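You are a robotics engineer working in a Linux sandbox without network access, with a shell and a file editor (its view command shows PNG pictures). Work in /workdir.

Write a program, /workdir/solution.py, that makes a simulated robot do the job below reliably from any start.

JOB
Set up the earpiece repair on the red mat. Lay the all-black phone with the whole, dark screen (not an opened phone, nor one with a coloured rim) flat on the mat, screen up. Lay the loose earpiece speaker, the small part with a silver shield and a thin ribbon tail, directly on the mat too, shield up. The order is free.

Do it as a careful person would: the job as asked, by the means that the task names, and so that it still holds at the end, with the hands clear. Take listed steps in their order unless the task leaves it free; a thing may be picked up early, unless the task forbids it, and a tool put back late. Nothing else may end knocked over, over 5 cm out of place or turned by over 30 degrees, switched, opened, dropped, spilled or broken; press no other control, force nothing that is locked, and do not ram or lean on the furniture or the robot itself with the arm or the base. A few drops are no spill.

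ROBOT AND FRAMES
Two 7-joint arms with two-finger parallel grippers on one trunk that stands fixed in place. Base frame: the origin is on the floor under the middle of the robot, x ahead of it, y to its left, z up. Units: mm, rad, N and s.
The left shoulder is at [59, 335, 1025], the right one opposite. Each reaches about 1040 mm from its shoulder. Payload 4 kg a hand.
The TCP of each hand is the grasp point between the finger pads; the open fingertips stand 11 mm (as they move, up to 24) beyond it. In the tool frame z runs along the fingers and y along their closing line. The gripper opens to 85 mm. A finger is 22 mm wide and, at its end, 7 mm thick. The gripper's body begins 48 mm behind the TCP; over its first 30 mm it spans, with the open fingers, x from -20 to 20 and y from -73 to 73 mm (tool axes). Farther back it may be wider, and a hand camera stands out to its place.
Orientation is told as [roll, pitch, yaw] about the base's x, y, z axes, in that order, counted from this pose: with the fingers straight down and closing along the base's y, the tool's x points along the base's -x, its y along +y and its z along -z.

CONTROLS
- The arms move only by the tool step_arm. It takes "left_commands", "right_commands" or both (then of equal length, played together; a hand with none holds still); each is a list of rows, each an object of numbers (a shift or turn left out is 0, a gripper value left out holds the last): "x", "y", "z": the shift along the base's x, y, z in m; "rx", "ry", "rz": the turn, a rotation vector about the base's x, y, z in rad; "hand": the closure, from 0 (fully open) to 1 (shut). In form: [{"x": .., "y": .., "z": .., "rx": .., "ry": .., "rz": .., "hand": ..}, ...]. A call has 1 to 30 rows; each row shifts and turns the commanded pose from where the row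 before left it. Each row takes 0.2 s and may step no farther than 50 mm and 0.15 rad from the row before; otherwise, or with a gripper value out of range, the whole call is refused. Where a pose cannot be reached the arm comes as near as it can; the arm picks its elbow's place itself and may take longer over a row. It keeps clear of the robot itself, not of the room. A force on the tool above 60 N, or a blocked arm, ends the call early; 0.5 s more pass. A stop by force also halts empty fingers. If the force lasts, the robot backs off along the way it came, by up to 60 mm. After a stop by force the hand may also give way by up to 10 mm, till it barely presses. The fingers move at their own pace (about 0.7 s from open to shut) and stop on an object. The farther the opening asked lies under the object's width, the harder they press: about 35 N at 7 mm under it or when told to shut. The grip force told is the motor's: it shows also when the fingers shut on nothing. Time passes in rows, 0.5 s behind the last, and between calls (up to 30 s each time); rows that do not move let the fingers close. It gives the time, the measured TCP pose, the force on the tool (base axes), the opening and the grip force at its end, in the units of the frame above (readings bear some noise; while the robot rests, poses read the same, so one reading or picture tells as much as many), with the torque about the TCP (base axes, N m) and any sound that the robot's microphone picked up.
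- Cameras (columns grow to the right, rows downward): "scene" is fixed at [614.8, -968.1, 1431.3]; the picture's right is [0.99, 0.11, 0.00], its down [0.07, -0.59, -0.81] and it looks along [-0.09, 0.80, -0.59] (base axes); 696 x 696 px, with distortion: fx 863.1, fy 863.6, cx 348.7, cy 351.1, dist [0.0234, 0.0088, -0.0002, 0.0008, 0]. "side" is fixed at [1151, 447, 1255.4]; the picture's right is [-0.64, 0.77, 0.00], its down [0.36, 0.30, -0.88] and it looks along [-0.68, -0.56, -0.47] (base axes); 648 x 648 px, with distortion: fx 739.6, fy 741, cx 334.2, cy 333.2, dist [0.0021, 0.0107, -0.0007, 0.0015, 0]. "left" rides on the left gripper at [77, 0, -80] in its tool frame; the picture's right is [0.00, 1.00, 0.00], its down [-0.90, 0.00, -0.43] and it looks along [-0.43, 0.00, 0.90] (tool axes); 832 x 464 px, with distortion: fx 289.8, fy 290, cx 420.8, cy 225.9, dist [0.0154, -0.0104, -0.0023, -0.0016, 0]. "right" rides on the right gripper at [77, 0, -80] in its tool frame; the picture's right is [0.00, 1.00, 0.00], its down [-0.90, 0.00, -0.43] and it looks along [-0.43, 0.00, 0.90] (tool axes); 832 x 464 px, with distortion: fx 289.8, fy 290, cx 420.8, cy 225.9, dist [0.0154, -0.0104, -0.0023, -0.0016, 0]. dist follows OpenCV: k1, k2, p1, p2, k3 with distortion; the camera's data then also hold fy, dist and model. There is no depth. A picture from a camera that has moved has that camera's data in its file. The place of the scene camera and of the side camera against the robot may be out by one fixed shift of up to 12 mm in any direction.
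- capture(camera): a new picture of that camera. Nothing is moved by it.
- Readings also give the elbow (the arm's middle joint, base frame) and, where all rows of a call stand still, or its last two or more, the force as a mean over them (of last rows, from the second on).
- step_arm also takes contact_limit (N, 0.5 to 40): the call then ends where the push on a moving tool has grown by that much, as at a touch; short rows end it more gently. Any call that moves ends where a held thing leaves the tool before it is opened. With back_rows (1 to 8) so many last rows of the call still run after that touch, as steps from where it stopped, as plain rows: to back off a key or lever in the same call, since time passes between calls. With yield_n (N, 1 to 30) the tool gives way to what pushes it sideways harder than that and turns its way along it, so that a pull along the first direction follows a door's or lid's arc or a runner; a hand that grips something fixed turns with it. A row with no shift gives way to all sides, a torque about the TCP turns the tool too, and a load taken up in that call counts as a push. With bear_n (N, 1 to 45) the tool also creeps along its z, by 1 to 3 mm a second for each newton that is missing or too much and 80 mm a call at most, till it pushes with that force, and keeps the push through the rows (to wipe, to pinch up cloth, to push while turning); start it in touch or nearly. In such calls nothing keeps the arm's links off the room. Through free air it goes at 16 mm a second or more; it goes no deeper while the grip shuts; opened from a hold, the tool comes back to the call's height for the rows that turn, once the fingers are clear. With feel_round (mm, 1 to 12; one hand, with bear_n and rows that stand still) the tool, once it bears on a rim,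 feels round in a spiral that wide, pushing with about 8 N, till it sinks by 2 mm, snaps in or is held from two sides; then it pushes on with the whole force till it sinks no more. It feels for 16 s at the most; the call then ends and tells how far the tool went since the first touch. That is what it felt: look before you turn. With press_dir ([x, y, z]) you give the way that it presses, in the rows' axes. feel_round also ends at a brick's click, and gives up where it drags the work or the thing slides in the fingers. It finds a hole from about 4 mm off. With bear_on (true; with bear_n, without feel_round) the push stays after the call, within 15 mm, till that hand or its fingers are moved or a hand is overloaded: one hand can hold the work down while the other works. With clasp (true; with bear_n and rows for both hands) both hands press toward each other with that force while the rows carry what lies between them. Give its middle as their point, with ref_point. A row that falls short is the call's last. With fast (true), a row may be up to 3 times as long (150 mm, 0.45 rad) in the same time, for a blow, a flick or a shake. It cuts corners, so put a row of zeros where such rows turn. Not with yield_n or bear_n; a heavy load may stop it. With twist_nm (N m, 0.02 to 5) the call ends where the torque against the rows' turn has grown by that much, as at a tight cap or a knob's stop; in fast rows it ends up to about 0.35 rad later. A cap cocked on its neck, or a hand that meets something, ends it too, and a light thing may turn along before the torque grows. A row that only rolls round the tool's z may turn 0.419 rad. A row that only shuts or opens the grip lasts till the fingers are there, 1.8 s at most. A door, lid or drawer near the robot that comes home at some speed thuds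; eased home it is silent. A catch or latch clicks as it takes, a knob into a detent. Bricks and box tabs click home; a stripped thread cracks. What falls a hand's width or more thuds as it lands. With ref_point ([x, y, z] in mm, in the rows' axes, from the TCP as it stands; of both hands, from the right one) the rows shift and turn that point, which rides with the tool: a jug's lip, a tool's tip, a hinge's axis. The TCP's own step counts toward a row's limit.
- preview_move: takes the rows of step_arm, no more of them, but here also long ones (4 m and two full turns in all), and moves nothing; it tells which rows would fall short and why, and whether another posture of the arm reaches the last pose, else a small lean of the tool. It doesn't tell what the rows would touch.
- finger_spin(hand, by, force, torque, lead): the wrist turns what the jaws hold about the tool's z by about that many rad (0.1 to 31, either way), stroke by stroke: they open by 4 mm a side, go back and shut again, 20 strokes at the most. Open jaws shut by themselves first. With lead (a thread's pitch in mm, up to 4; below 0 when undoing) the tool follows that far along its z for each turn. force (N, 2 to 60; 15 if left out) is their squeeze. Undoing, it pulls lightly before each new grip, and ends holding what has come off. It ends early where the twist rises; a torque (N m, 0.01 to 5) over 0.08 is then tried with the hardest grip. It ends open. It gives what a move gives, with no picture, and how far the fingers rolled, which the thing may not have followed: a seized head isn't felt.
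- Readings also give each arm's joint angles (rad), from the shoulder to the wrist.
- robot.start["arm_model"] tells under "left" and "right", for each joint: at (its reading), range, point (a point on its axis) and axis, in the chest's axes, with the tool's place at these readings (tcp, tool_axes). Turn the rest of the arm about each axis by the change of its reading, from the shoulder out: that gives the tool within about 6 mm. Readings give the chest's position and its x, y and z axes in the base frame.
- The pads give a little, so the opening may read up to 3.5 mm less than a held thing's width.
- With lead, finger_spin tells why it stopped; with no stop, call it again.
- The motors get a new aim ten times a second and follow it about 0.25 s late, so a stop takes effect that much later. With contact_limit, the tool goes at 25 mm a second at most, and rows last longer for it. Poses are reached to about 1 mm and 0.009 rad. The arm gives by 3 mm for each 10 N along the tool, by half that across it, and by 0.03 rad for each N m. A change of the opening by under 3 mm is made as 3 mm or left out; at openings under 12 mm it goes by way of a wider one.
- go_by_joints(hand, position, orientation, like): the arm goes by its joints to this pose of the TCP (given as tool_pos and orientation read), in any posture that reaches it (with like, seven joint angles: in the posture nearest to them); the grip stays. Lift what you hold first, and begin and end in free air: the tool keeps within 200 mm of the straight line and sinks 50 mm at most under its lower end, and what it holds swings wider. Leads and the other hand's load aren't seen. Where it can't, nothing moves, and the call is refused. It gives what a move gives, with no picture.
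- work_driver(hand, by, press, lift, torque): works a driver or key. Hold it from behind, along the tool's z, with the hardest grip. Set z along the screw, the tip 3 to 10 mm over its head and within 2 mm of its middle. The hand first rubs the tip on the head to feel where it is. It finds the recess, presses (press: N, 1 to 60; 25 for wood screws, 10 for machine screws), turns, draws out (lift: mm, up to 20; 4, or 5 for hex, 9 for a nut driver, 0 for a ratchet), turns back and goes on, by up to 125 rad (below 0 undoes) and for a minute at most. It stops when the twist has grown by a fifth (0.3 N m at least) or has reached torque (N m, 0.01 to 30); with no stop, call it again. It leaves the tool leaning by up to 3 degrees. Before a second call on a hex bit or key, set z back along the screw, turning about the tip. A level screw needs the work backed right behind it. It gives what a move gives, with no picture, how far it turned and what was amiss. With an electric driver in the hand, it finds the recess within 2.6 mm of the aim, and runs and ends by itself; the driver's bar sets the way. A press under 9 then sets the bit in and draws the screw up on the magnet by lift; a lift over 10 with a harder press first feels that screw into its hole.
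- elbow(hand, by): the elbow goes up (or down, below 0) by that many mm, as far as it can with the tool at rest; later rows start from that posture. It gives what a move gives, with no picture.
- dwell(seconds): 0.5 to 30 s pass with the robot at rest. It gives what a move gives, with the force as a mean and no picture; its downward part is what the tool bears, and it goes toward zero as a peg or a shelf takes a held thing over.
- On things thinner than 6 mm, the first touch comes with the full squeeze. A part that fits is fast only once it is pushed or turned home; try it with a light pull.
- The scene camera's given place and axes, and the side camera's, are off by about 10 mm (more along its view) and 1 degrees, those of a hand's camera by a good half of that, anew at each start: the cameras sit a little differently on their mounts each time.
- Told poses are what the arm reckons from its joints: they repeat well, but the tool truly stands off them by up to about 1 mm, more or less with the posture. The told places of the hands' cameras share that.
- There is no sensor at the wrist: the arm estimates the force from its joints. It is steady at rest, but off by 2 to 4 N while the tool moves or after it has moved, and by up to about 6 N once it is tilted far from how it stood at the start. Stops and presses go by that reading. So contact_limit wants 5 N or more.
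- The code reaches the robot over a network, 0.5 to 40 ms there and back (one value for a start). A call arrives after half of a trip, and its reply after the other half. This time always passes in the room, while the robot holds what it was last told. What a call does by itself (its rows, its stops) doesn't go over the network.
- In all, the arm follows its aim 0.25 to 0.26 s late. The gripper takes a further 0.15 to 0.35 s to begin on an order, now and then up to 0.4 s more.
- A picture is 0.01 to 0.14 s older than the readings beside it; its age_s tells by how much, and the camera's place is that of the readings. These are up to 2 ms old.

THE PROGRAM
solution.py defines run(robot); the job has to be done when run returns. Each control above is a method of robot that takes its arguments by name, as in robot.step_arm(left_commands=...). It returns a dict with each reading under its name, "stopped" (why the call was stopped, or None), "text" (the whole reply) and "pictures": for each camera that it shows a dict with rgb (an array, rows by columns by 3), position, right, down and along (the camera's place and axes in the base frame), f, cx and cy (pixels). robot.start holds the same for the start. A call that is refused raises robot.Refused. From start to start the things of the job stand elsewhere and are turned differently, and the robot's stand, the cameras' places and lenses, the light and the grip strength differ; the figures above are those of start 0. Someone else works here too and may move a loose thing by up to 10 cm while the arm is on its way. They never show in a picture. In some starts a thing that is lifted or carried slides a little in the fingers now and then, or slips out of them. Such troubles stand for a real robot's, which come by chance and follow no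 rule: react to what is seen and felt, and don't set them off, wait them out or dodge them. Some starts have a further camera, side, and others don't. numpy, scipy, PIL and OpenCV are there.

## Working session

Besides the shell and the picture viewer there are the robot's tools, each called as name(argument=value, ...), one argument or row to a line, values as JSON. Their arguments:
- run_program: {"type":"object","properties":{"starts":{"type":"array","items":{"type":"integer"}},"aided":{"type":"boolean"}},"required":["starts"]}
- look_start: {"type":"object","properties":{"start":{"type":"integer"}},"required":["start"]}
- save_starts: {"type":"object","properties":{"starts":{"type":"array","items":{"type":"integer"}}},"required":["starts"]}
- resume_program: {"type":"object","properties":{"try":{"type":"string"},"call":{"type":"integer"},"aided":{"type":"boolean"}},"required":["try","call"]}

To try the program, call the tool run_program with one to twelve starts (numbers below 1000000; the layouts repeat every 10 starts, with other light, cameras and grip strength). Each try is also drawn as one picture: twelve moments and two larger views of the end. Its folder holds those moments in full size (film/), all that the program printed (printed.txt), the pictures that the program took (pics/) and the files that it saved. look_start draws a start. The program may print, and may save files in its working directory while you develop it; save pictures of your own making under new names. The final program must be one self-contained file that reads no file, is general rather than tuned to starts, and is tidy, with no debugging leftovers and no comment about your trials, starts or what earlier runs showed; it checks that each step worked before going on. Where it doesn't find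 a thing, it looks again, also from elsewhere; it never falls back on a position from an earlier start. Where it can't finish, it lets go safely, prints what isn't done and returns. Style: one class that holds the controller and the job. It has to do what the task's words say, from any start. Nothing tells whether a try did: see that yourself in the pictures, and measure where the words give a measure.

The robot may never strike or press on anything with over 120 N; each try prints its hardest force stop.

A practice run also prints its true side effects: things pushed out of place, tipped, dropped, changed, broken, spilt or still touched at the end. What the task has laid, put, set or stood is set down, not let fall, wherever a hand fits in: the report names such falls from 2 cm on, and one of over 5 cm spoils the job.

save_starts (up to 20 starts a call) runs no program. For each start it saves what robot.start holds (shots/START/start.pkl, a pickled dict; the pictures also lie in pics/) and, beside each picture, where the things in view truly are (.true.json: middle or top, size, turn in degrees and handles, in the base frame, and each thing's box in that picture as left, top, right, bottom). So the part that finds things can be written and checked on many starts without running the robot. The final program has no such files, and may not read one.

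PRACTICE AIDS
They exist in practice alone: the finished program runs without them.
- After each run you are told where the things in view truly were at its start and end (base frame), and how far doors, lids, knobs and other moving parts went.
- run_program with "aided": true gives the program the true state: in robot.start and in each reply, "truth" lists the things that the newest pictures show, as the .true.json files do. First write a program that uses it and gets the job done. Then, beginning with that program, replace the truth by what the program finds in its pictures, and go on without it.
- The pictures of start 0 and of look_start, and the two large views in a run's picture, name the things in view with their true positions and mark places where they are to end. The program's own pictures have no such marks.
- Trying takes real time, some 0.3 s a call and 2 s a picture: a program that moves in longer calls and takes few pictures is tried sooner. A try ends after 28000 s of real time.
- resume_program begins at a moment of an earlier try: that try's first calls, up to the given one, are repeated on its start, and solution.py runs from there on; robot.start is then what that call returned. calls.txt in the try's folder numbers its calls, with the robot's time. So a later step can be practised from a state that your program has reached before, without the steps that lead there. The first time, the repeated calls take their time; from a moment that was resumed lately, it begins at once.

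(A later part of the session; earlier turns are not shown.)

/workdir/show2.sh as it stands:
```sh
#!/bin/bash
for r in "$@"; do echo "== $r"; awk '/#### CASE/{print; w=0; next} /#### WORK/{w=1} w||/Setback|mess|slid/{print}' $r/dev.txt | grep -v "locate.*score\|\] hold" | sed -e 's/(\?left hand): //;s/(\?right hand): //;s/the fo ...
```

View /tmp/a.png

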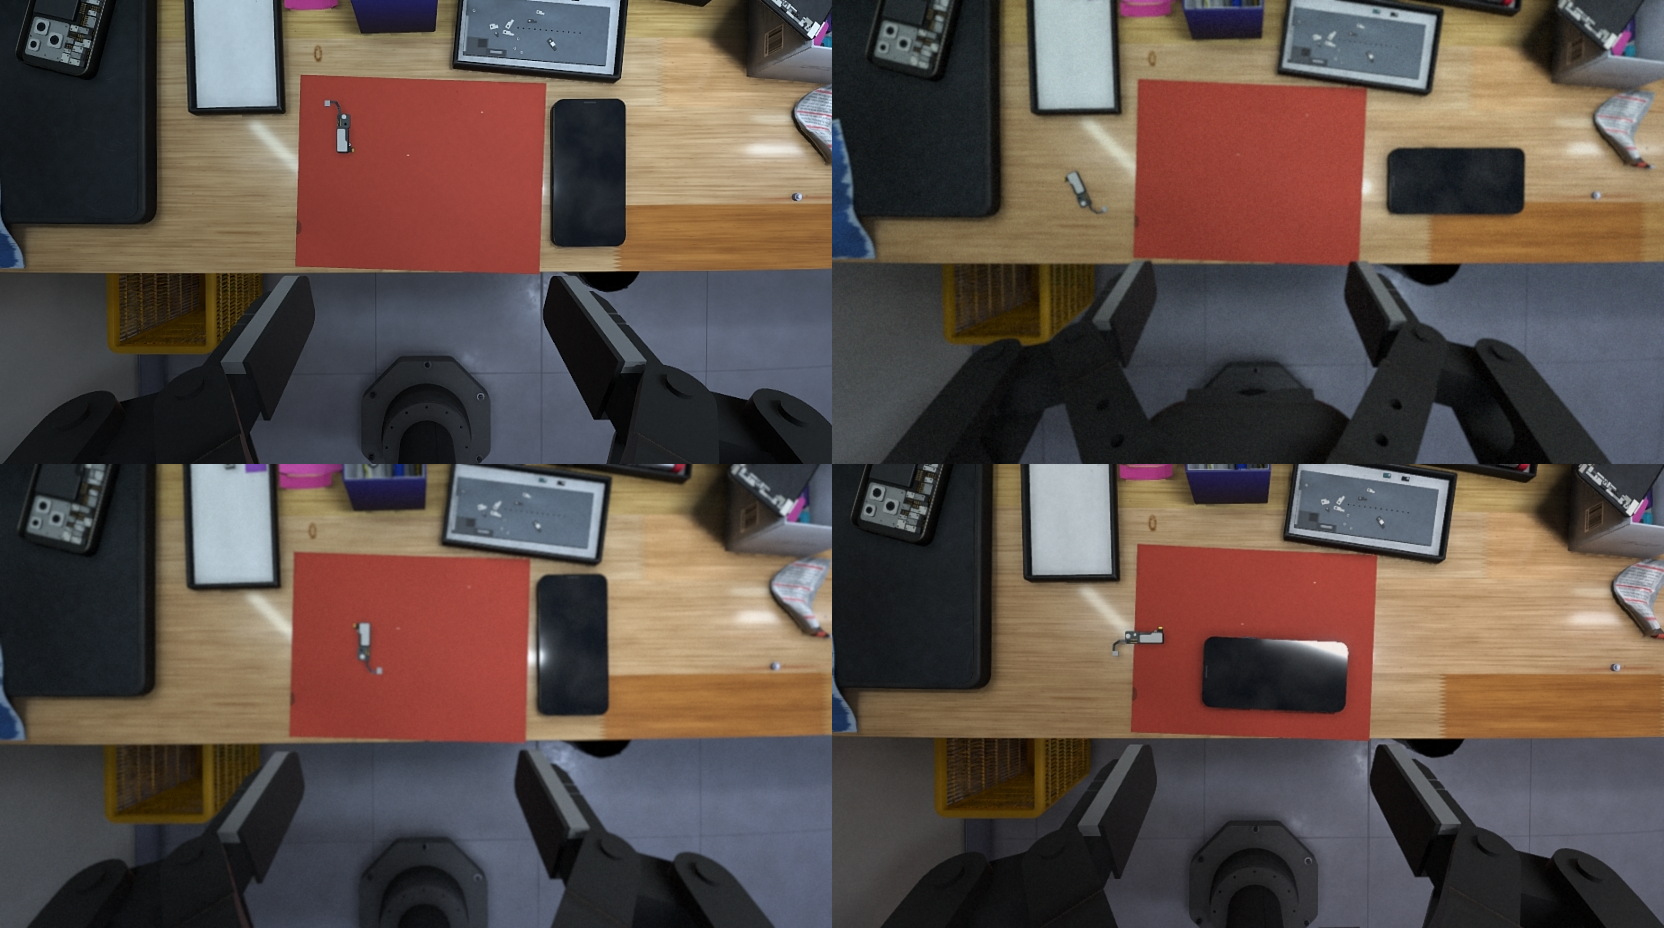

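run_program(
  starts=[1,9],
)

```text
start 1: the program ran to its end; ended at 779 s after 440 calls; force stops 0; side effects: none; picture: runs/011_start1/film.png
truly, at the start (base frame, mm): black phone middle [690.0, -210.0, 753.0], turned 0.0 degrees; red silicone mat middle [699.0, 15.0, 751.0], turned -92.0 degrees; shielded earpiece speaker middle [682.0, 226.0, 752.0], turned 140.0 degrees; small glue cap middle [675.0, -371.0, 751.0], turned -90.0 degrees; black phone display middle [690.0, -210.0, 757.0], turned 0.0 degrees; black phone side button middle [726.0, -182.0, 753.0], slid to -0.0 (shut 0.0, open 1.0); squeezed glue tube middle [748.0, -406.0, 757.0], turned -90.0 degrees; left foam tray middle [848.0, 201.0, 755.0], turned -89.0 degrees; denim rag middle [665.0, 538.0, 762.0], its own corners [[576.0, 636.0, 740.0], [605.0, 422.0, 752.0], [751.0, 440.0, 767.0], [720.0, 655.0, 767.0]], 100% lying open; right white box middle [842.0, -368.0, 778.0], turned -93.0 degrees; opened phone middle [873.0, 347.0, 770.0], turned -105.0 degrees; removed phone display middle [874.0, -331.0, 807.0], turned -128.0 degrees; camera module middle [888.0, 202.0, 758.0], turned -80.0 degrees; black work pad middle [782.0, 502.0, 758.0], turned -90.0 degrees; purple film scrap middle [890.0, 176.0, 755.0], turned -86.0 degrees; pink film strip middle [873.0, 125.0, 753.0], turned -88.0 degrees
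truly, at the end (base frame, mm): black phone middle [696.0, -7.0, 755.0], turned -2.0 degrees; red silicone mat middle [699.0, 14.0, 751.0], turned -92.0 degrees; shielded earpiece speaker middle [701.0, 101.0, 754.0], turned 178.0 degrees; small glue cap middle [675.0, -371.0, 751.0], turned -90.0 degrees; denim rag middle [665.0, 538.0, 762.0], its own corners [[576.0, 636.0, 740.0], [605.0, 422.0, 752.0], [751.0, 440.0, 767.0], [720.0, 655.0, 767.0]], 100% lying open; squeezed glue tube middle [748.0, -406.0, 757.0], turned -90.0 degrees; black work pad middle [782.0, 502.0, 758.0], turned -91.0 degrees; teal opening lever middle [819.0, -406.0, 756.0], turned -3.0 degrees; teal card holder middle [824.0, -386.0, 757.0], turned -93.0 degrees; right white box middle [842.0, -368.0, 778.0], turned -93.0 degrees; pink pick middle [842.0, -380.0, 761.0], turned -28.0 degrees; removed phone display middle [874.0, -331.0, 807.0], turned -128.0 degrees; purple pick case middle [862.0, -392.0, 758.0], turned -93.0 degrees; opened phone middle [873.0, 347.0, 770.0], turned -105.0 degrees; blue test board middle [873.0, -506.0, 757.0], turned -44.0 degrees
truly, parts that move: black phone side button slides from 0 (shut) to 1 (open) mm: -0 at the start, -0 to -0 on the way, -0 at the end; grey pliers arm turns from 0 (shut) to 6 (open) degrees: -0 at the start, -0 to -0 on the way, -0 at the end; red capped screwdriver swivel turns from 0 (shut) to 360 (open) degrees: 0 at the start, 0 to 0 on the way, 0 at the end

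start 9: the program ran to its end; ended at 873 s after 499 calls; force stops 0; side effects: none; picture: runs/011_start9/film.png
truly, at the start (base frame, mm): black phone middle [740.0, -260.0, 753.0], turned 0.0 degrees; red silicone mat middle [749.0, -35.0, 751.0], turned -92.0 degrees; shielded earpiece speaker middle [752.0, 184.0, 752.0], turned -14.0 degrees; black phone display middle [740.0, -260.0, 757.0], turned 0.0 degrees; small glue cap middle [725.0, -421.0, 751.0], turned -90.0 degrees; black phone side button middle [776.0, -232.0, 753.0], slid to -0.0 (shut 0.0, open 1.0); squeezed glue tube middle [798.0, -456.0, 757.0], turned -90.0 degrees; small bracket middle [872.0, -165.0, 757.0], turned -145.0 degrees; grey display backplate middle [887.0, -150.0, 756.0], turned -97.0 degrees; right white box middle [892.0, -418.0, 778.0], turned -93.0 degrees; screw tray middle [888.0, -153.0, 755.0], turned -98.0 degrees; removed phone display middle [924.0, -381.0, 807.0], turned -128.0 degrees; small bracket middle [896.0, -145.0, 757.0], turned -95.0 degrees; small bracket middle [885.0, -121.0, 757.0], turned -105.0 degrees; small bracket middle [904.0, -154.0, 757.0], turned -105.0 degrees; speaker grille middle [917.0, -190.0, 756.0], turned -98.0 degrees
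truly, at the end (base frame, mm): black phone middle [732.0, -58.0, 755.0], turned -2.0 degrees; red silicone mat middle [750.0, -36.0, 751.0], turned -92.0 degrees; shielded earpiece speaker middle [753.0, 53.0, 754.0], turned 178.0 degrees; denim rag middle [715.0, 488.0, 762.0], its own corners [[626.0, 586.0, 740.0], [655.0, 372.0, 752.0], [801.0, 390.0, 767.0], [770.0, 605.0, 767.0]], 100% lying open; small glue cap middle [725.0, -421.0, 751.0], turned -90.0 degrees; squeezed glue tube middle [798.0, -456.0, 757.0], turned -90.0 degrees; black work pad middle [832.0, 452.0, 758.0], turned -90.0 degrees; teal card holder middle [874.0, -436.0, 757.0], turned -93.0 degrees; teal opening lever middle [869.0, -456.0, 756.0], turned -3.0 degrees; right white box middle [892.0, -418.0, 778.0], turned -93.0 degrees; pink pick middle [892.0, -430.0, 761.0], turned -28.0 degrees
truly, parts that move: black phone side button slides from 0 (shut) to 1 (open) mm: -0 at the start, -0 to -0 on the way, -0 at the end; grey pliers arm turns from 0 (shut) to 6 (open) degrees: -0 at the start, -0 to -0 on the way, -0 at the end; red capped screwdriver swivel turns from 0 (shut) to 360 (open) degrees: 0 at the start, 0 to 0 on the way, 0 at the end
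```

```bash
cd /workdir && ./show2.sh runs/011_start1 runs/011_start9 | grep -v "jaws\|plan" | cut -c1-220 | head -120
```

```text
== runs/011_start1
#### CASE speaker (-20, 128) 0 None
 mess unreachable
#### WORK True
 [110.8] touch right [ 689.1 -212.2 762.9] [89.99 13.98 0. ] tipz 749.6 w 85.1 F [-1.7, 1.4, 1.7] touch
 [124.6] touch right [695.8 -10. 769.8] [87.96 13.98 -0.11] tipz 752.0 w 72.0 F [0.3, 2.1, 2.1] touch
 [154.8] touch left [691.3 222.4 775.6] [-39.91 13.81 0. ] tipz 749.8 w 22.4 F [-1.8, -0.2, 5.6] 
 [166.0] touch left [709.2 106.4 777.8] [-2.21 14.09 0. ] tipz 751.6 w 12.0 F [-1.1, -1.0, 2.2] touch
#### RESULT [] 91
#### CASE speaker (-20, 133) 0 None
 mess unreachable
#### WORK True
#### RESULT [] 6
#### CASE speaker (-20, 123) 180 None
#### WORK True
 [237.7] touch left [686.9 140.1 777.4] [-0.31 13.87 0.28] tipz 751.5 w 22.4 F [0.2, 0.7, 1.3] touch
 [248.2] touch left [708.1 105.9 777.7] [-2.31 14.15 -0.17] tipz 751.5 w 12.0 F [-0.6, -1.0, 1.5] touch
#### RESULT [] 36
#### CASE speaker (10, 117) 180 None
#### WORK True
 [302.2] touch left [717.4 134.6 777.3] [-0.46 13.81 -0.11] tipz 751.4 w 22.1 F [0.0, 0.1, 2.1] touch
 [312.8] touch left [705.7 109. 777.8] [-2.74 14.21 -0.28] tipz 751.6 w 12.0 F [0.1, -1.3, 2.1] touch
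#### RESULT [] 35
#### CASE speaker (-20, 139) 0 None
 mess unreachable
#### WORK True
#### RESULT [] 5
#### CASE speaker (0, 128) 40 None
#### WORK True
 [372.2] locate speaker v48 r=420: None cpu 1.6
 [393.6] touch left [692.9 131. 777.6] [39.91 13.92 0. ] tipz 751.7 w 22.4 F [-0.5, -0.4, 2.7] touch
 [404.9] touch left [686.4 99. 777.7] [-2.57 13.92 -0.28] tipz 751.5 w 12.0 F [-0.4, -1.0, 2.2] touch
#### RESULT [] 46
#### CASE speaker (10, 235) 0 (0, 24)
 [464.2] slid left [706. 267.9 778.7] [-0.23 14.09 -0.11] tipz 752.7 w 0.0 F [-0.2, -4.0, 6.0] 
#### WORK True
 shift [ -6. -24.]
 [488.8] touch left [707.1 264.3 779.3] [-1.08 13.92 -0.28] tipz 753.3 w 0.0 F [1.2, -1.2, 1.3] touch
 [491.1] slid left [703.1 240. 779. ] [-1.05 14.27 -0.17] tipz 753.0 w 0.0 F [0.6, 1.4, 7.4] 
 [515.8] touch left [697.8 241.6 775.6] [-1.52 13.98 0. ] tipz 749.7 w 21.6 F [-0.9, -1.0, 1.0] touch
 [527.7] touch left [637.2 102.1 777.9] [-2.5 14.04 0. ] tipz 751.8 w 12.0 F [0.9, 0.0, 1.6] touch
#### RESULT [] 70
#### CASE speaker (25, 200) -90 (26, 0)
 [591.5] slid left [744.4 217. 778.6] [-90.59 13.98 0.11] tipz 752.6 w 0.0 F [-3.6, -0.7, 6.0] 
#### WORK True
 shift [-24. 0.]
 [616.9] touch left [742.2 216. 779. ] [-91.54 14.21 0. ] tipz 753.0 w 0.0 F [0.7, -1.9, 1.6] touch
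 [619.3] slid left [720.7 214.7 778.6] [-91.35 13.92 0.5 ] tipz 752.6 w 0.0 F [3.4, -2.3, 6.7] 
 [646.9] touch left [721.4 219.9 775.9] [88.04 14.32 -0.22] tipz 749.9 w 22.1 F [-1.4, -1.6, 6.5] 
 [660.9] touch left [708.6 106.7 777.9] [-2.11 13.98 -0.06] tipz 751.7 w 12.0 F [-0.5, -1.5, 0.2] touch
#### RESULT [] 76
#### CASE speaker (15, 235) 20 (45, 22)
 mess unreachable
#### WORK True
#### RESULT [] 6
#### CASE speaker (-85, 200) 90 None
#### WORK True
 [739.2] touch left [617.5 204.4 775.6] [-90.62 13.92 0. ] tipz 749.7 w 21.6 F [0.3, -1.8, 1.1] touch
 [752.2] touch left [709.1 105.1 777.9] [-2.44 14.21 0. ] tipz 751.7 w 12.0 F [-0.4, -1.3, 0.6] touch
#### RESULT [] 43
#### CASE speaker (15, 190) 30 (17, 0)
 mess unreachable
#### WORK True
#### RESULT [] 6
== runs/011_start9
#### CASE speaker (-20, 128) 0 None
#### WORK True
 [128.3] touch right [ 740.2 -261.9 763.1] [89.99 13.92 0. ] tipz 749.8 w 85.2 F [-0.7, -0.5, 5.5] 
 [142.6] touch right [730.7 -58.4 770. ] [87.91 14.21 -0.28] tipz 752.1 w 72.0 F [0.7, -0.2, 1.6] touch
 [171.0] touch left [717.3 87.2 777.6] [ 0.08 14.09 -0.06] tipz 751.7 w 22.3 F [1.7, 1.1, 0.2] touch
 [181.6] touch left [741.2 50.3 778.3] [-1.6 14.21 -0.06] tipz 752.1 w 12.4 F [1.7, 0.1, 1.9] touch
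#### RESULT [] 84
#### CASE speaker (-20, 133) 0 None
#### WORK True
 [235.3] touch left [717.3 93.4 777.7] [ 0.35 13.87 0.11] tipz 751.8 w 22.3 F [2.1, 1.1, 1.2] touch
 [245.7] touch left [740.1 48.4 779.3] [-2.24 14.32 0.11] tipz 753.1 w 12.4 F [2.7, 0.6, 2.8] touch
#### RESULT [] 35
#### CASE speaker (-20, 123) 180 None
 mess unreachable
#### WORK True
#### RESULT [] 5
#### CASE speaker (10, 117) 180 None
 mess unreachable
#### WORK True
#### RESULT [] 5
#### CASE speaker (-20, 139) 0 None
#### WORK True
 [326.9] touch left [717.7 98.4 778.1] [-0.64 14.21 0.33] tipz 752.1 w 21.6 F [2.7, 0.2, 2.0] touch
 [337.4] touch left [740.8 49.3 779.7] [-2.16 13.92 0.22] tipz 753.5 w 12.0 F [1.4, -0.2, 1.5] touch
#### RESULT [] 36
#### CASE speaker (0, 128) 40 None
#### WORK True
 [375.6] locate speaker v49 r=420: None cpu 1.7
 [398.1] touch left [742.6 81.1 777.8] [39.25 13.92 -0.11] tipz 751.9 w 22.1 F [0.6, -0.9, 1.9] touch
 [410.2] touch left [743.6 50.3 777.9] [-2.57 13.98 -0.28] tipz 751.7 w 12.0 F [1.2, 0.4, 1.5] touch
#### RESULT [] 45
#### CASE speaker (10, 235) 0 (0, 24)
 [471.5] slid left [757.4 215.5 779.2] [-1.12 14.32 0. ] tipz 753.2 w 0.0 F [1.0, -3.2, 6.0] 
#### WORK True
 shift [-12. -24.]
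 [495.6] touch left [757.5 214.1 779.5] [-3.79 13.81 0.11] tipz 753.6 w 0.0 F [2.1, 1.8, 2.3] touch
 [498.0] slid left [748.3 191. 779.1] [-3.72 14.21 0.39] tipz 753.1 w 0.0 F [3.4, 2.9, 6.0] 
 [521.1] touch left [743.2 192.1 775.9] [-4.48 13.92 -0.39] tipz 749.9 w 22.3 F [2.1, -0.1, 2.8] touch
 [533.6] touch left [740.5 48.6 778.3] [-2.5 14.21 0. ] tipz 752.1 w 12.0 F [2.6, -0.2, 2.2] touch
#### RESULT [] 69
#### CASE speaker (25, 200) -90 (26, 0)
 [601.1] slid left [795. 163.7 779.1] [-92.08 13.72 3.4 ] tipz 752.8 w 0.0 F [-1.2, 0.7, 6.2] 
#### WORK True
 shift [-42. 12.]
 [627.6] touch left [790.9 164. 779.7] [-91.16 14.09 7. ] tipz 753.1 w 0.0 F [2.3, -0.5, 1.5] touch
 [631.2] slid left [751.4 172.3 778.9] [-91.05 14.28 7.55] tipz 752.2 w 0.0 F [5.4, -1.4, 6.5] 
 [657.3] touch left [751.1 176.8 775.9] [-89.7 13.98 0. ] tipz 750.0 w 22.1 F [0.0, 0.6, 2.2] touch
 [670.6] touch left [740.8 49.1 778.5] [-2.51 14.04 0.39] tipz 752.3 w 12.0 F [1.9, 0.0, 1.1] touch
#### RESULT [] 76
#### CASE speaker (15, 235) 20 (45, 22)
 [733.9] slid left [804.4 214.3 777.7] [18.94 14.04 -0.22] tipz 751.7 w 0.0 F [-2.6, -1.8, 3.5] 
#### WORK True
 [758.4] touch left [781.5 203. 775.9] [15.5 14.09 0. ] tipz 750.0 w 22.3 F [1.6, -0.5, 2.9] touch
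 [770.7] touch left [741.8 48.3 778.3] [-2.22 13.69 -0.06] tipz 752.2 w 12.0 F [1.4, -0.8, 1.4] touch
#### RESULT [] 44
```

```bash
cd /workdir && wc main.py && cat main.py | sed -n 1,420p
```

```text
  887  5694 47346 main.py
"""Lay the black phone and the loose earpiece speaker on the red mat.

Lengths are in mm, angles in rad, all in the base frame.

A hand pose is [x, y, z, heading, tilt, lean]. The heading is the compass
direction of the hand's camera side; the jaws close across it. Tilt swings the
fingers toward the heading and lean swings them to its left: both gain reach.

A thing is a record of its kind, its middle xy, the yaw of its long axis and the
obstacles round it. The mat's record also holds the height z of the bench.
"""
from types import SimpleNamespace as Record

import cv2
import numpy as np
from scipy.optimize import least_squares, minimize
from scipy.spatial import cKDTree
from scipy.spatial.transform import Rotation

HANDS = {"right": -1, "left": 1}
FULL_OPEN = 85.0
FINGER_WIDTH, FINGER_THICKNESS = 22.0, 7.0
TIP_REACH = ([0, 12, 30, 50, 72, 78, 85], [24.0, 24.2, 23.7, 21.0, 15.5, 13.7, 11.0])  # by opening
TILTS = np.radians(np.arange(14, 33, 3))  # tilted pads meet a thin thing with a corner, and don't ride up on it
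LEANS = np.radians(np.arange(-25, 25.1, 0.5))
CARRY_HEIGHT = 18.0  # clears the trays, yet a slip is a harmless fall
TOUCH_FORCE, BUMP_FORCE = 6.0, 15.0
MIN_SLACK = 6.0      # reach that is always kept in reserve
MAX_ROUNDS = 24
GRIP_ATTEMPTS = 3    # then the thing is slid to another spot

MAT = Record(size=(249.0, 194.0), height=2.0)
# In the thing's own axes: blocks are (middle, size) boxes that cover it, grips are where the jaws may close on it.
# The phone's middle is clear of its buttons. seat: how far from the mat's middle the thing is best laid.
PHONE = Record(name="phone", size=(147.0, 72.0), height=8.0, radius=10.0, blocks=[((0, 0), (147, 72))],
               grips=[(0.0, 0.0)], width=72.0, opening=FULL_OPEN, max_lean=0.045, slide_force=15.0, seat=37.0)
SPEAKER = Record(name="speaker", height=4.0, blocks=[((-7, -6), (39, 18)), ((19, 6.5), (14, 17))],
                 grips=[(-9.0, -3.8), (-15.0, -3.8), (-3.0, -3.8)], width=12.0, opening=22.0, max_lean=0.06,
                 slide_force=6.0, seat=45.0)
# The speaker from above, shield up, in drawing order: (grey level, outline).
SPEAKER_PARTS = [
    (0.22, [(-26.2, 2.1), (-1.2, 2.1), (-1.2, -9.4), (-26.2, -9.4)]),
    (0.33, [(-1.2, 2.2), (12.3, 2.2), (12.3, -10.4), (-1.2, -10.4)]),
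    (0.18, [(-24.7, -9.4), (-15.5, -9.4), (-15.5, -11.4), (-19.8, -11.4), (-19.8, -14.8), (-24.7, -14.8)]),
    (0.32, [(12.3, 0.5), (17.8, 0.6), (23.1, 3.9), (23.4, 9.6), (25.4, 9.6), (24.9, 2.8), (18.3, -1.3),
            (12.3, -1.4)]),
    (0.78, [(19.8, 9.6), (25.5, 9.6), (25.5, 14.6), (19.8, 14.6)]),
    (0.78, [(-25.5, 1.4), (-3.0, 1.4), (-3.0, -6.7), (-14.0, -6.7), (-15.7, -8.7), (-25.5, -8.7)]),
    (0.85, [(8.9 + 2.3 * np.cos(a), -5.2 + 2.3 * np.sin(a)) for a in np.arange(12) * np.pi / 6]),
    (0.08, [(2.0 + 1.1 * np.cos(a), -6.8 + 1.1 * np.sin(a)) for a in np.arange(12) * np.pi / 6]),
]


def wrap(angle):
    return (angle + np.pi) % (2 * np.pi) - np.pi


def turned(points, angle):
    """Points of the plane, turned about the origin."""
    c, s = np.cos(angle), np.sin(angle)
    return np.asarray(points, float) @ np.array([[c, s], [-s, c]])


def grid(half_x, half_y, step):
    """An array of points [row, column, xy] that is centred on the origin."""
    nx, ny = int(round(half_x / step)), int(round(half_y / step))
    return np.dstack(np.meshgrid(np.arange(-nx, nx + 1), np.arange(-ny, ny + 1))) * float(step)


def outside(points, xy, yaw, size, radius=0.0):
    """Signed distance of points from a rounded rectangle; below 0 inside."""
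    q = np.abs(turned(points - np.asarray(xy), -yaw)) - np.asarray(size) / 2 + radius
    return np.linalg.norm(np.maximum(q, 0), axis=-1) + np.minimum(q.max(axis=-1), 0) - radius


def outside_thing(points, thing):
    """Signed distance of points from a thing."""
    return np.min([outside(points, thing.xy + turned(middle, thing.yaw), thing.yaw, size)
                   for middle, size in thing.kind.blocks], axis=0)


def footprint(kind):
    """Points all over a thing, in its own axes."""
    patches = [middle + np.dstack(np.meshgrid(*(np.linspace(-side / 2, side / 2, side // 12 + 2) for side in size)))
               for middle, size in kind.blocks]
    return np.concatenate([patch.reshape(-1, 2) for patch in patches])


def crowding(gaps, wanted):
    """A cost that grows as gaps fall under the wanted one."""
    return (np.maximum(wanted - gaps, 0) / wanted * 2) ** 2


def tool_axes(pose):
    """The tool's axes, as columns, for one pose or an array of poses."""
    angles = np.asarray(pose)[..., [3, 5, 4]] * [1, 1, -1]
    return Rotation.from_euler("ZXY", angles).as_matrix() * [1, -1, -1]


def tip_depth(pose, opening):
    """How far the lowest fingertip corner lies under the TCP."""
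    up = tool_axes(pose)[..., 2, :]
    return (np.abs(up[..., 0]) * FINGER_WIDTH / 2 + np.abs(up[..., 1]) * (opening / 2 + FINGER_THICKNESS)
            - up[..., 2] * np.interp(opening, *TIP_REACH))


def raised(pose, by):
    return pose + [0, 0, by, 0, 0, 0]


def robust(errors, scale):
    """Errors, shrunk so that least squares on them ignores outliers (Cauchy loss)."""
    return scale * np.sign(errors) * np.sqrt(np.log1p((errors / scale) ** 2))


def correlation(a, b):
    a, b = a - a.mean(), b - b.mean()
    return float(a @ b / (np.linalg.norm(a) * np.linalg.norm(b) + 1e-9))


class Setback(Exception):
    """A step did not work; the job looks again and goes on."""


class EarpieceSetup:
    """The controller and the job."""

    def __init__(self, robot):
        self.robot = robot
        self.state = robot.start
        self.arms = {hand: self.measure_arm(hand) for hand in HANDS}
        self.mounts = {}     # camera -> its measured shift and turn on the mount
        self.mat = None
        self.front = None    # the bench reaches at least to this x
        self.seen = {}       # name -> the thing as it was last seen
        self.attempts = {}   # name -> grips tried since the thing was last lifted or slid
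        self.out = None      # the hand that is over the bench
        self.holding = None  # the kind of thing that its jaws were shut on

    # ------------------------------------------------------------------ job

    def run(self):
        undone = [PHONE, SPEAKER]
        if self.succeeds(self.prepare, tries=2):
            undone = self.work()
        if not self.succeeds(self.withdraw, tries=3):
            print("Not done: the hands could not be drawn back.")
        for kind in undone:
            print(f"Not done: the {kind.name} was not seen lying on the mat, face up.")
        if not undone:
            print("Done: the phone and the speaker lie on the mat.")

    def succeeds(self, step, *arguments, tries=1):
        for _ in range(tries):
            try:
                step(*arguments)
                return True
            except (Setback, self.robot.Refused) as trouble:
                print(f"Setback: {trouble}")
        return False

    def prepare(self):
        """Find the mat, turn both hands into their working posture and calibrate their cameras."""
        self.withdraw()
        self.find_mat()
        for hand in HANDS:
            self.unwind(hand)
        for hand in reversed(HANDS):
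            self.calibrate(hand)
        self.front = self.mat.xy[0] - min(self.mat.size) / 2

    def work(self):
        """Look and act by turns, till all that can be found lies on the mat; return the things that do not."""
        undone = [PHONE, SPEAKER]
        for rounds_left in reversed(range(MAX_ROUNDS)):
            if self.succeeds(self.inspect):
                undone = [kind for kind in (PHONE, SPEAKER) if not self.is_laid(kind)]
                found = [kind for kind in undone if kind.name in self.seen]
                if not found or not rounds_left:
                    break
                self.succeeds(self.bring, found[0])
        return undone

    def inspect(self):
        """With empty hands, look for the mat and both things afresh."""
        self.let_go()
        overview = self.look_at(self.out or "right", self.mat.xy, 310)
        self.track_mat(overview)
        for kind in (PHONE, SPEAKER):
            self.search(kind, overview)

    def is_laid(self, kind):
        thing = self.seen.get(kind.name)
        if thing is None:
            return False
        area = thing.xy + turned(footprint(kind), thing.yaw)
        return self.mat_margin(area) > 5 and (kind is PHONE or self.gap_to_other(kind, area) > 0)

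    def bring(self, kind):
        """Take a thing by its sides and set it down on the mat; where it can't be taken, slide it clear."""
        hand, plan = self.line_up(kind)
        if plan.place is None:
            self.slide(hand, kind, plan.pose)
            self.attempts.pop(kind.name, None)
            return
        self.attempts[kind.name] = self.attempts.get(kind.name, 0) + 1
        self.straddle(hand, kind, plan.pose)
        if self.attempts[kind.name] == 1:  # glare can hide a thing from this close, so it may not bar every attempt
            self.check_between_fingers(hand, kind)
        self.pick_up(hand, kind)
        self.attempts.pop(kind.name)
        self.carry(hand, plan.place)
        self.let_go()

    def line_up(self, kind):
        """Come down over the thing, looking, until it is seen to lie still; return the hand and its plan."""
        hand, plan = self.plan(kind)
        for height in (70, 30, 30, 30, 30, 30):
            before = self.seen[kind.name]
            self.travel(hand, self.pulled_in(hand, raised(plan.pose, height)))
            thing = self.locate(kind, self.look(hand), before.xy, 130)
            if thing is None:
                raise Setback(f"the {kind.name} is not where it was")
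            self.seen[kind.name] = thing
            same_hand, (hand, plan) = hand, self.plan(kind, hand)
            if height <= 30 and hand == same_hand and self.same_place(thing, before):
                return hand, plan
        raise Setback(f"the {kind.name} does not lie still")

    @staticmethod
    def same_place(thing, before):
        return np.linalg.norm(thing.xy - before.xy) < 5 and abs(np.sin(thing.yaw - before.yaw)) < 0.12

    def feel_for(self, hand, pose, opening):
        """Lower the fingertips onto what lies at a pose; return how high that is over the bench, or None."""
        self.travel(hand, self.pulled_in(hand, raised(pose, 20)), opening)
        if not self.touch_down(hand, raised(pose, self.mat.z - 4 - (pose[2] - tip_depth(pose, opening)))):
            return None
        touch = self.pose(hand)
        return touch[2] - tip_depth(touch, opening) - self.mat.z

    def straddle(self, hand, kind, grip):
        """Stand the open fingers beside the thing, so high that they just reach the ground as they shut."""
        ground = self.feel_for(hand, grip, kind.opening)
        if ground is not None and ground > MAT.height + 2.5:
            raise Setback(f"something beside the {kind.name} is in a finger's way")
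        self.move(hand, raised(grip, ground or 0), step=3)

    def check_between_fingers(self, hand, kind):
        before = self.seen[kind.name]
        thing = self.locate(kind, self.look(hand), before.xy, 15)
        if thing is None or not self.same_place(thing, before):
            raise Setback(f"the {kind.name} is not seen squarely between the fingers")

    def pick_up(self, hand, kind):
        self.holding = kind
        self.set_jaws(hand, kind.width - 8)
        self.check_hold(hand)
        self.move(hand, raised(self.pose(hand), CARRY_HEIGHT), step=5)
        self.check_hold(hand)

    def carry(self, hand, place):
        """Carry the held thing level, low over the bench, to above its place on the mat."""
        self.move(hand, np.r_[place[:2], self.pose(hand)[2], place[3:]], step=12)
        self.check_hold(hand)

    def check_hold(self, hand):
        width = self.state[hand + "_width"]
        if abs(width - self.holding.width) > 4:
            raise Setback(f"the jaws, {width:.0f} mm apart, do not hold the {self.holding.name}")

    def let_go(self):
        """Set down whatever is held, open the jaws and lift the hand clear."""
        hand, kind = self.out, self.holding
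        if hand is None:
            return
        if kind is not None:
            pose, width = self.pose(hand), self.state[hand + "_width"]
            self.seen[kind.name].xy = pose[:2]
            if width > kind.width - 6:
                lowest = np.r_[pose[:2], self.mat.z + tip_depth(pose, width) - 6, pose[3:]]
                if not self.touch_down(hand, lowest):
                    print(f"No support was felt under the {kind.name}.")
            self.set_jaws(hand, np.clip(width + 10, kind.opening, FULL_OPEN))
            self.holding = None
        pose = self.pose(hand)
        if pose[2] < self.mat.z + 70:
            self.move(hand, raised(pose, 18), step=5)
            self.move(hand, self.pulled_in(hand, np.r_[pose[:2], self.mat.z + 90, pose[3:]]), step=20)

    def slide(self, hand, kind, press):
        """Lay the shut fingertips on the thing and draw it to where there is room and reach for a grip."""
        shift = self.best_shift(hand, self.seen[kind.name])
        top = self.feel_for(hand, press, 0)
        if top is None or not kind.height / 3 < top < kind.height + MAT.height + 2.5:
            raise Setback(f"the top of the {kind.name} was not felt")
        self.play(hand, self.pose(hand) + np.r_[shift, 0, 0, 0, 0], step=3, bear_n=kind.slide_force)
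        self.seen[kind.name].xy = self.pose(hand)[:2]

    # ------------------------------------------------------------- planning

    def plan(self, kind, in_use=None):
        """The better hand with its poses to grip and to place; without a place, the pose to slide the thing from."""
        planners = [self.grip_plans] * (self.attempts.get(kind.name, 0) < GRIP_ATTEMPTS) + [self.slide_plans]
        for planner in planners:
            plans = [(cost - (hand == in_use), hand, plan)
                     for hand in HANDS for cost, plan in planner(hand, self.seen[kind.name]) if np.isfinite(cost)]
            if plans:
                return min(plans, key=lambda entry: entry[0])[1:]
        raise Setback(f"the {kind.name} is out of reach")

    @staticmethod
    def stances(thing):
        """For each heading along the thing and each tilt: poses, one for each lean, that still lack a position."""
        for heading in wrap(thing.yaw + np.array([0, np.pi])):
            for tilt in TILTS:
                yield tilt, np.c_[np.tile([0, 0, 0, heading, tilt], (len(LEANS), 1)), LEANS]

    def grip_plans(self, hand, thing):
        kind = thing.kind
        grip = kind.grips[self.attempts.get(kind.name, 0) % len(kind.grips)]
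        spots = self.free_spots(thing, grip)
        for tilt, poses in self.stances(thing):
            # The pads meet the thing's sides only from their low corner on, up to the thing's height.
            in_touch = min(FINGER_WIDTH, kind.height / np.tan(tilt))
            pad = [max(in_touch * (1 - tilt) / 2, 3) - FINGER_WIDTH / 2, 0,
                   np.interp(kind.width, *TIP_REACH) - kind.height / 3]
            poses = poses[np.abs(LEANS) <= kind.max_lean]
            poses[:, :2] = thing.xy + turned(grip, thing.yaw) - (tool_axes(poses) @ pad)[:, :2]
            poses[:, 2] = self.mat.z + tip_depth(poses, kind.width)
            costs = self.strain(hand, poses) + (tilt / 0.35) ** 2 + (2 * poses[:, 5] / kind.max_lean) ** 2
            pose = poses[np.argmin(costs)]
            gap = self.finger_gap(thing, pose, kind.opening)
            if np.isfinite(costs.min()) and gap > 4:
                cost, place = self.best_place(hand, thing, pose, spots)
                yield costs.min() + crowding(gap, 10) + cost, Record(pose=pose, place=place)

    @staticmethod
    def finger_gap(thing, pose, opening):
        """How near the fingers' lower ends come to the obstacles round a thing."""
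        reach = np.interp(opening, *TIP_REACH)
        points = [(x, side * (opening / 2 + y), z) for x in np.linspace(-0.5, 0.5, 5) * FINGER_WIDTH
                  for side in (-1, 1) for y in (0, FINGER_THICKNESS) for z in (reach, reach - 14)]
        return thing.obstacles.query(pose[:2] + (points @ tool_axes(pose).T)[:, :2])[0].min()

    def free_spots(self, thing, grip):
        """For each way of lying square to the mat: the middles where the thing fits, and their costs."""
        kind = thing.kind
        area = footprint(kind)
        fingers = grip + grid(FINGER_WIDTH / 2, kind.opening / 2 + FINGER_THICKNESS, 5).reshape(-1, 2)
        middles = self.mat.xy + turned(grid(90, 60, 7.5).reshape(-1, 2), self.mat.yaw)
        lengthwise = turned([1, 0], self.mat.yaw)
        seat = self.mat.xy + lengthwise * np.copysign(kind.seat, (thing.xy - self.mat.xy) @ lengthwise)
        spots = []
        for yaw in self.mat.yaw + np.arange(4) * np.pi / 2:
            margin = self.mat_margin(middles[:, None] + turned(area, yaw))
            gap = self.gap_to_other(kind, middles[:, None] + turned(np.r_[area, fingers], yaw))
            cost = 3 * crowding(margin, 30) + 2 * crowding(gap, 30) + np.linalg.norm(middles - seat, axis=1) / 30
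            fits = (margin > 12) & (gap > 5)
            spots.append((yaw, middles[fits], cost[fits]))
        return spots

    def best_place(self, hand, thing, grip, spots):
        best = (np.inf, None)
        for yaw, middles, costs in spots:
            if len(middles):
                turn = wrap(yaw - thing.yaw)
                poses = np.tile(grip + [0, 0, MAT.height, turn, 0, 0], (len(middles), 1))
                poses[:, :2] = middles + turned(grip[:2] - thing.xy, turn)
                total = costs + self.strain(hand, poses) + 0.3 * turn ** 2
                if total.min() < best[0]:
                    best = (total.min(), poses[np.argmin(total)])
        return best

    def slide_plans(self, hand, thing):
        for tilt, poses in self.stances(thing):
            corners = np.tile([-FINGER_WIDTH / 2, 0, np.interp(0, *TIP_REACH)], (len(poses), 1))
            corners[:, 1] = FINGER_THICKNESS / 2 * np.clip(LEANS / 0.1, -1, 1)
            offsets = np.einsum("nij,nj->ni", tool_axes(poses), corners)
            poses[:, :2] = thing.xy + turned(thing.kind.grips[0], thing.yaw) - offsets[:, :2]
            poses[:, 2] = self.mat.z + thing.kind.height + tip_depth(poses, 0)
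            costs = self.strain(hand, poses) + (tilt / 0.35) ** 2 + (LEANS / 0.2) ** 2
            pose = poses[np.argmin(costs)]
            yield costs.min() + crowding(self.finger_gap(thing, pose, 0), 6), Record(pose=pose, place=None)

    def best_shift(self, hand, thing):
        """The slide that passes obstacles, the mat's rim and the bench's edge, and ends in the open and in reach."""
        def gaps(points):
            return np.min([thing.obstacles.query(points)[0], points[..., 0] - self.front,
                           outside(points, self.mat.xy, self.mat.yaw, self.mat.size)], axis=0)

        shifts = grid(72, 72, 6).reshape(-1, 2)
        lengths = np.linalg.norm(shifts, axis=1)
        area = thing.xy + turned(footprint(thing.kind), thing.yaw)
        on_the_way = sum(crowding(gaps(area + share * shifts[:, None]), 5).mean(axis=1) for share in (0.2, 0.4, 0.7))
        at_the_end = crowding(gaps(area + shifts[:, None]).min(axis=1), 25)
        arm = self.arms[hand]
        spare_reach = arm.reach - np.linalg.norm(thing.xy + shifts - arm.shoulder[:2], axis=1)
        costs = 20 * on_the_way + at_the_end + crowding(spare_reach, 30) / 4 + lengths / 100
        return shifts[np.argmin(np.where((lengths > 15) & (lengths <= 72), costs, np.inf))]

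    def mat_margin(self, points):
        return -outside(points, self.mat.xy, self.mat.yaw, self.mat.size).max(axis=-1)

    def gap_to_other(self, kind, points):
        other = self.seen.get(SPEAKER.name if kind is PHONE else PHONE.name)
        return np.full(points.shape[:-2], np.inf) if other is None else outside_thing(points, other).min(axis=-1)

    # ----------------------------------------------------------------- arms

    def measure_arm(self, hand):
        model = self.state["arm_model"][hand]
        shoulder, elbow, wrist = np.array(model["point"])[[1, 3, 5]]
        return Record(shoulder=shoulder + self.state["chest position"],
                      reach=np.linalg.norm(elbow - shoulder) + np.linalg.norm(wrist - elbow),
                      tool=np.linalg.norm(model["tcp"] - wrist))

    def wrist(self, hand, pose):
        """The wrist's place, from the shoulder."""
        arm = self.arms[hand]
```

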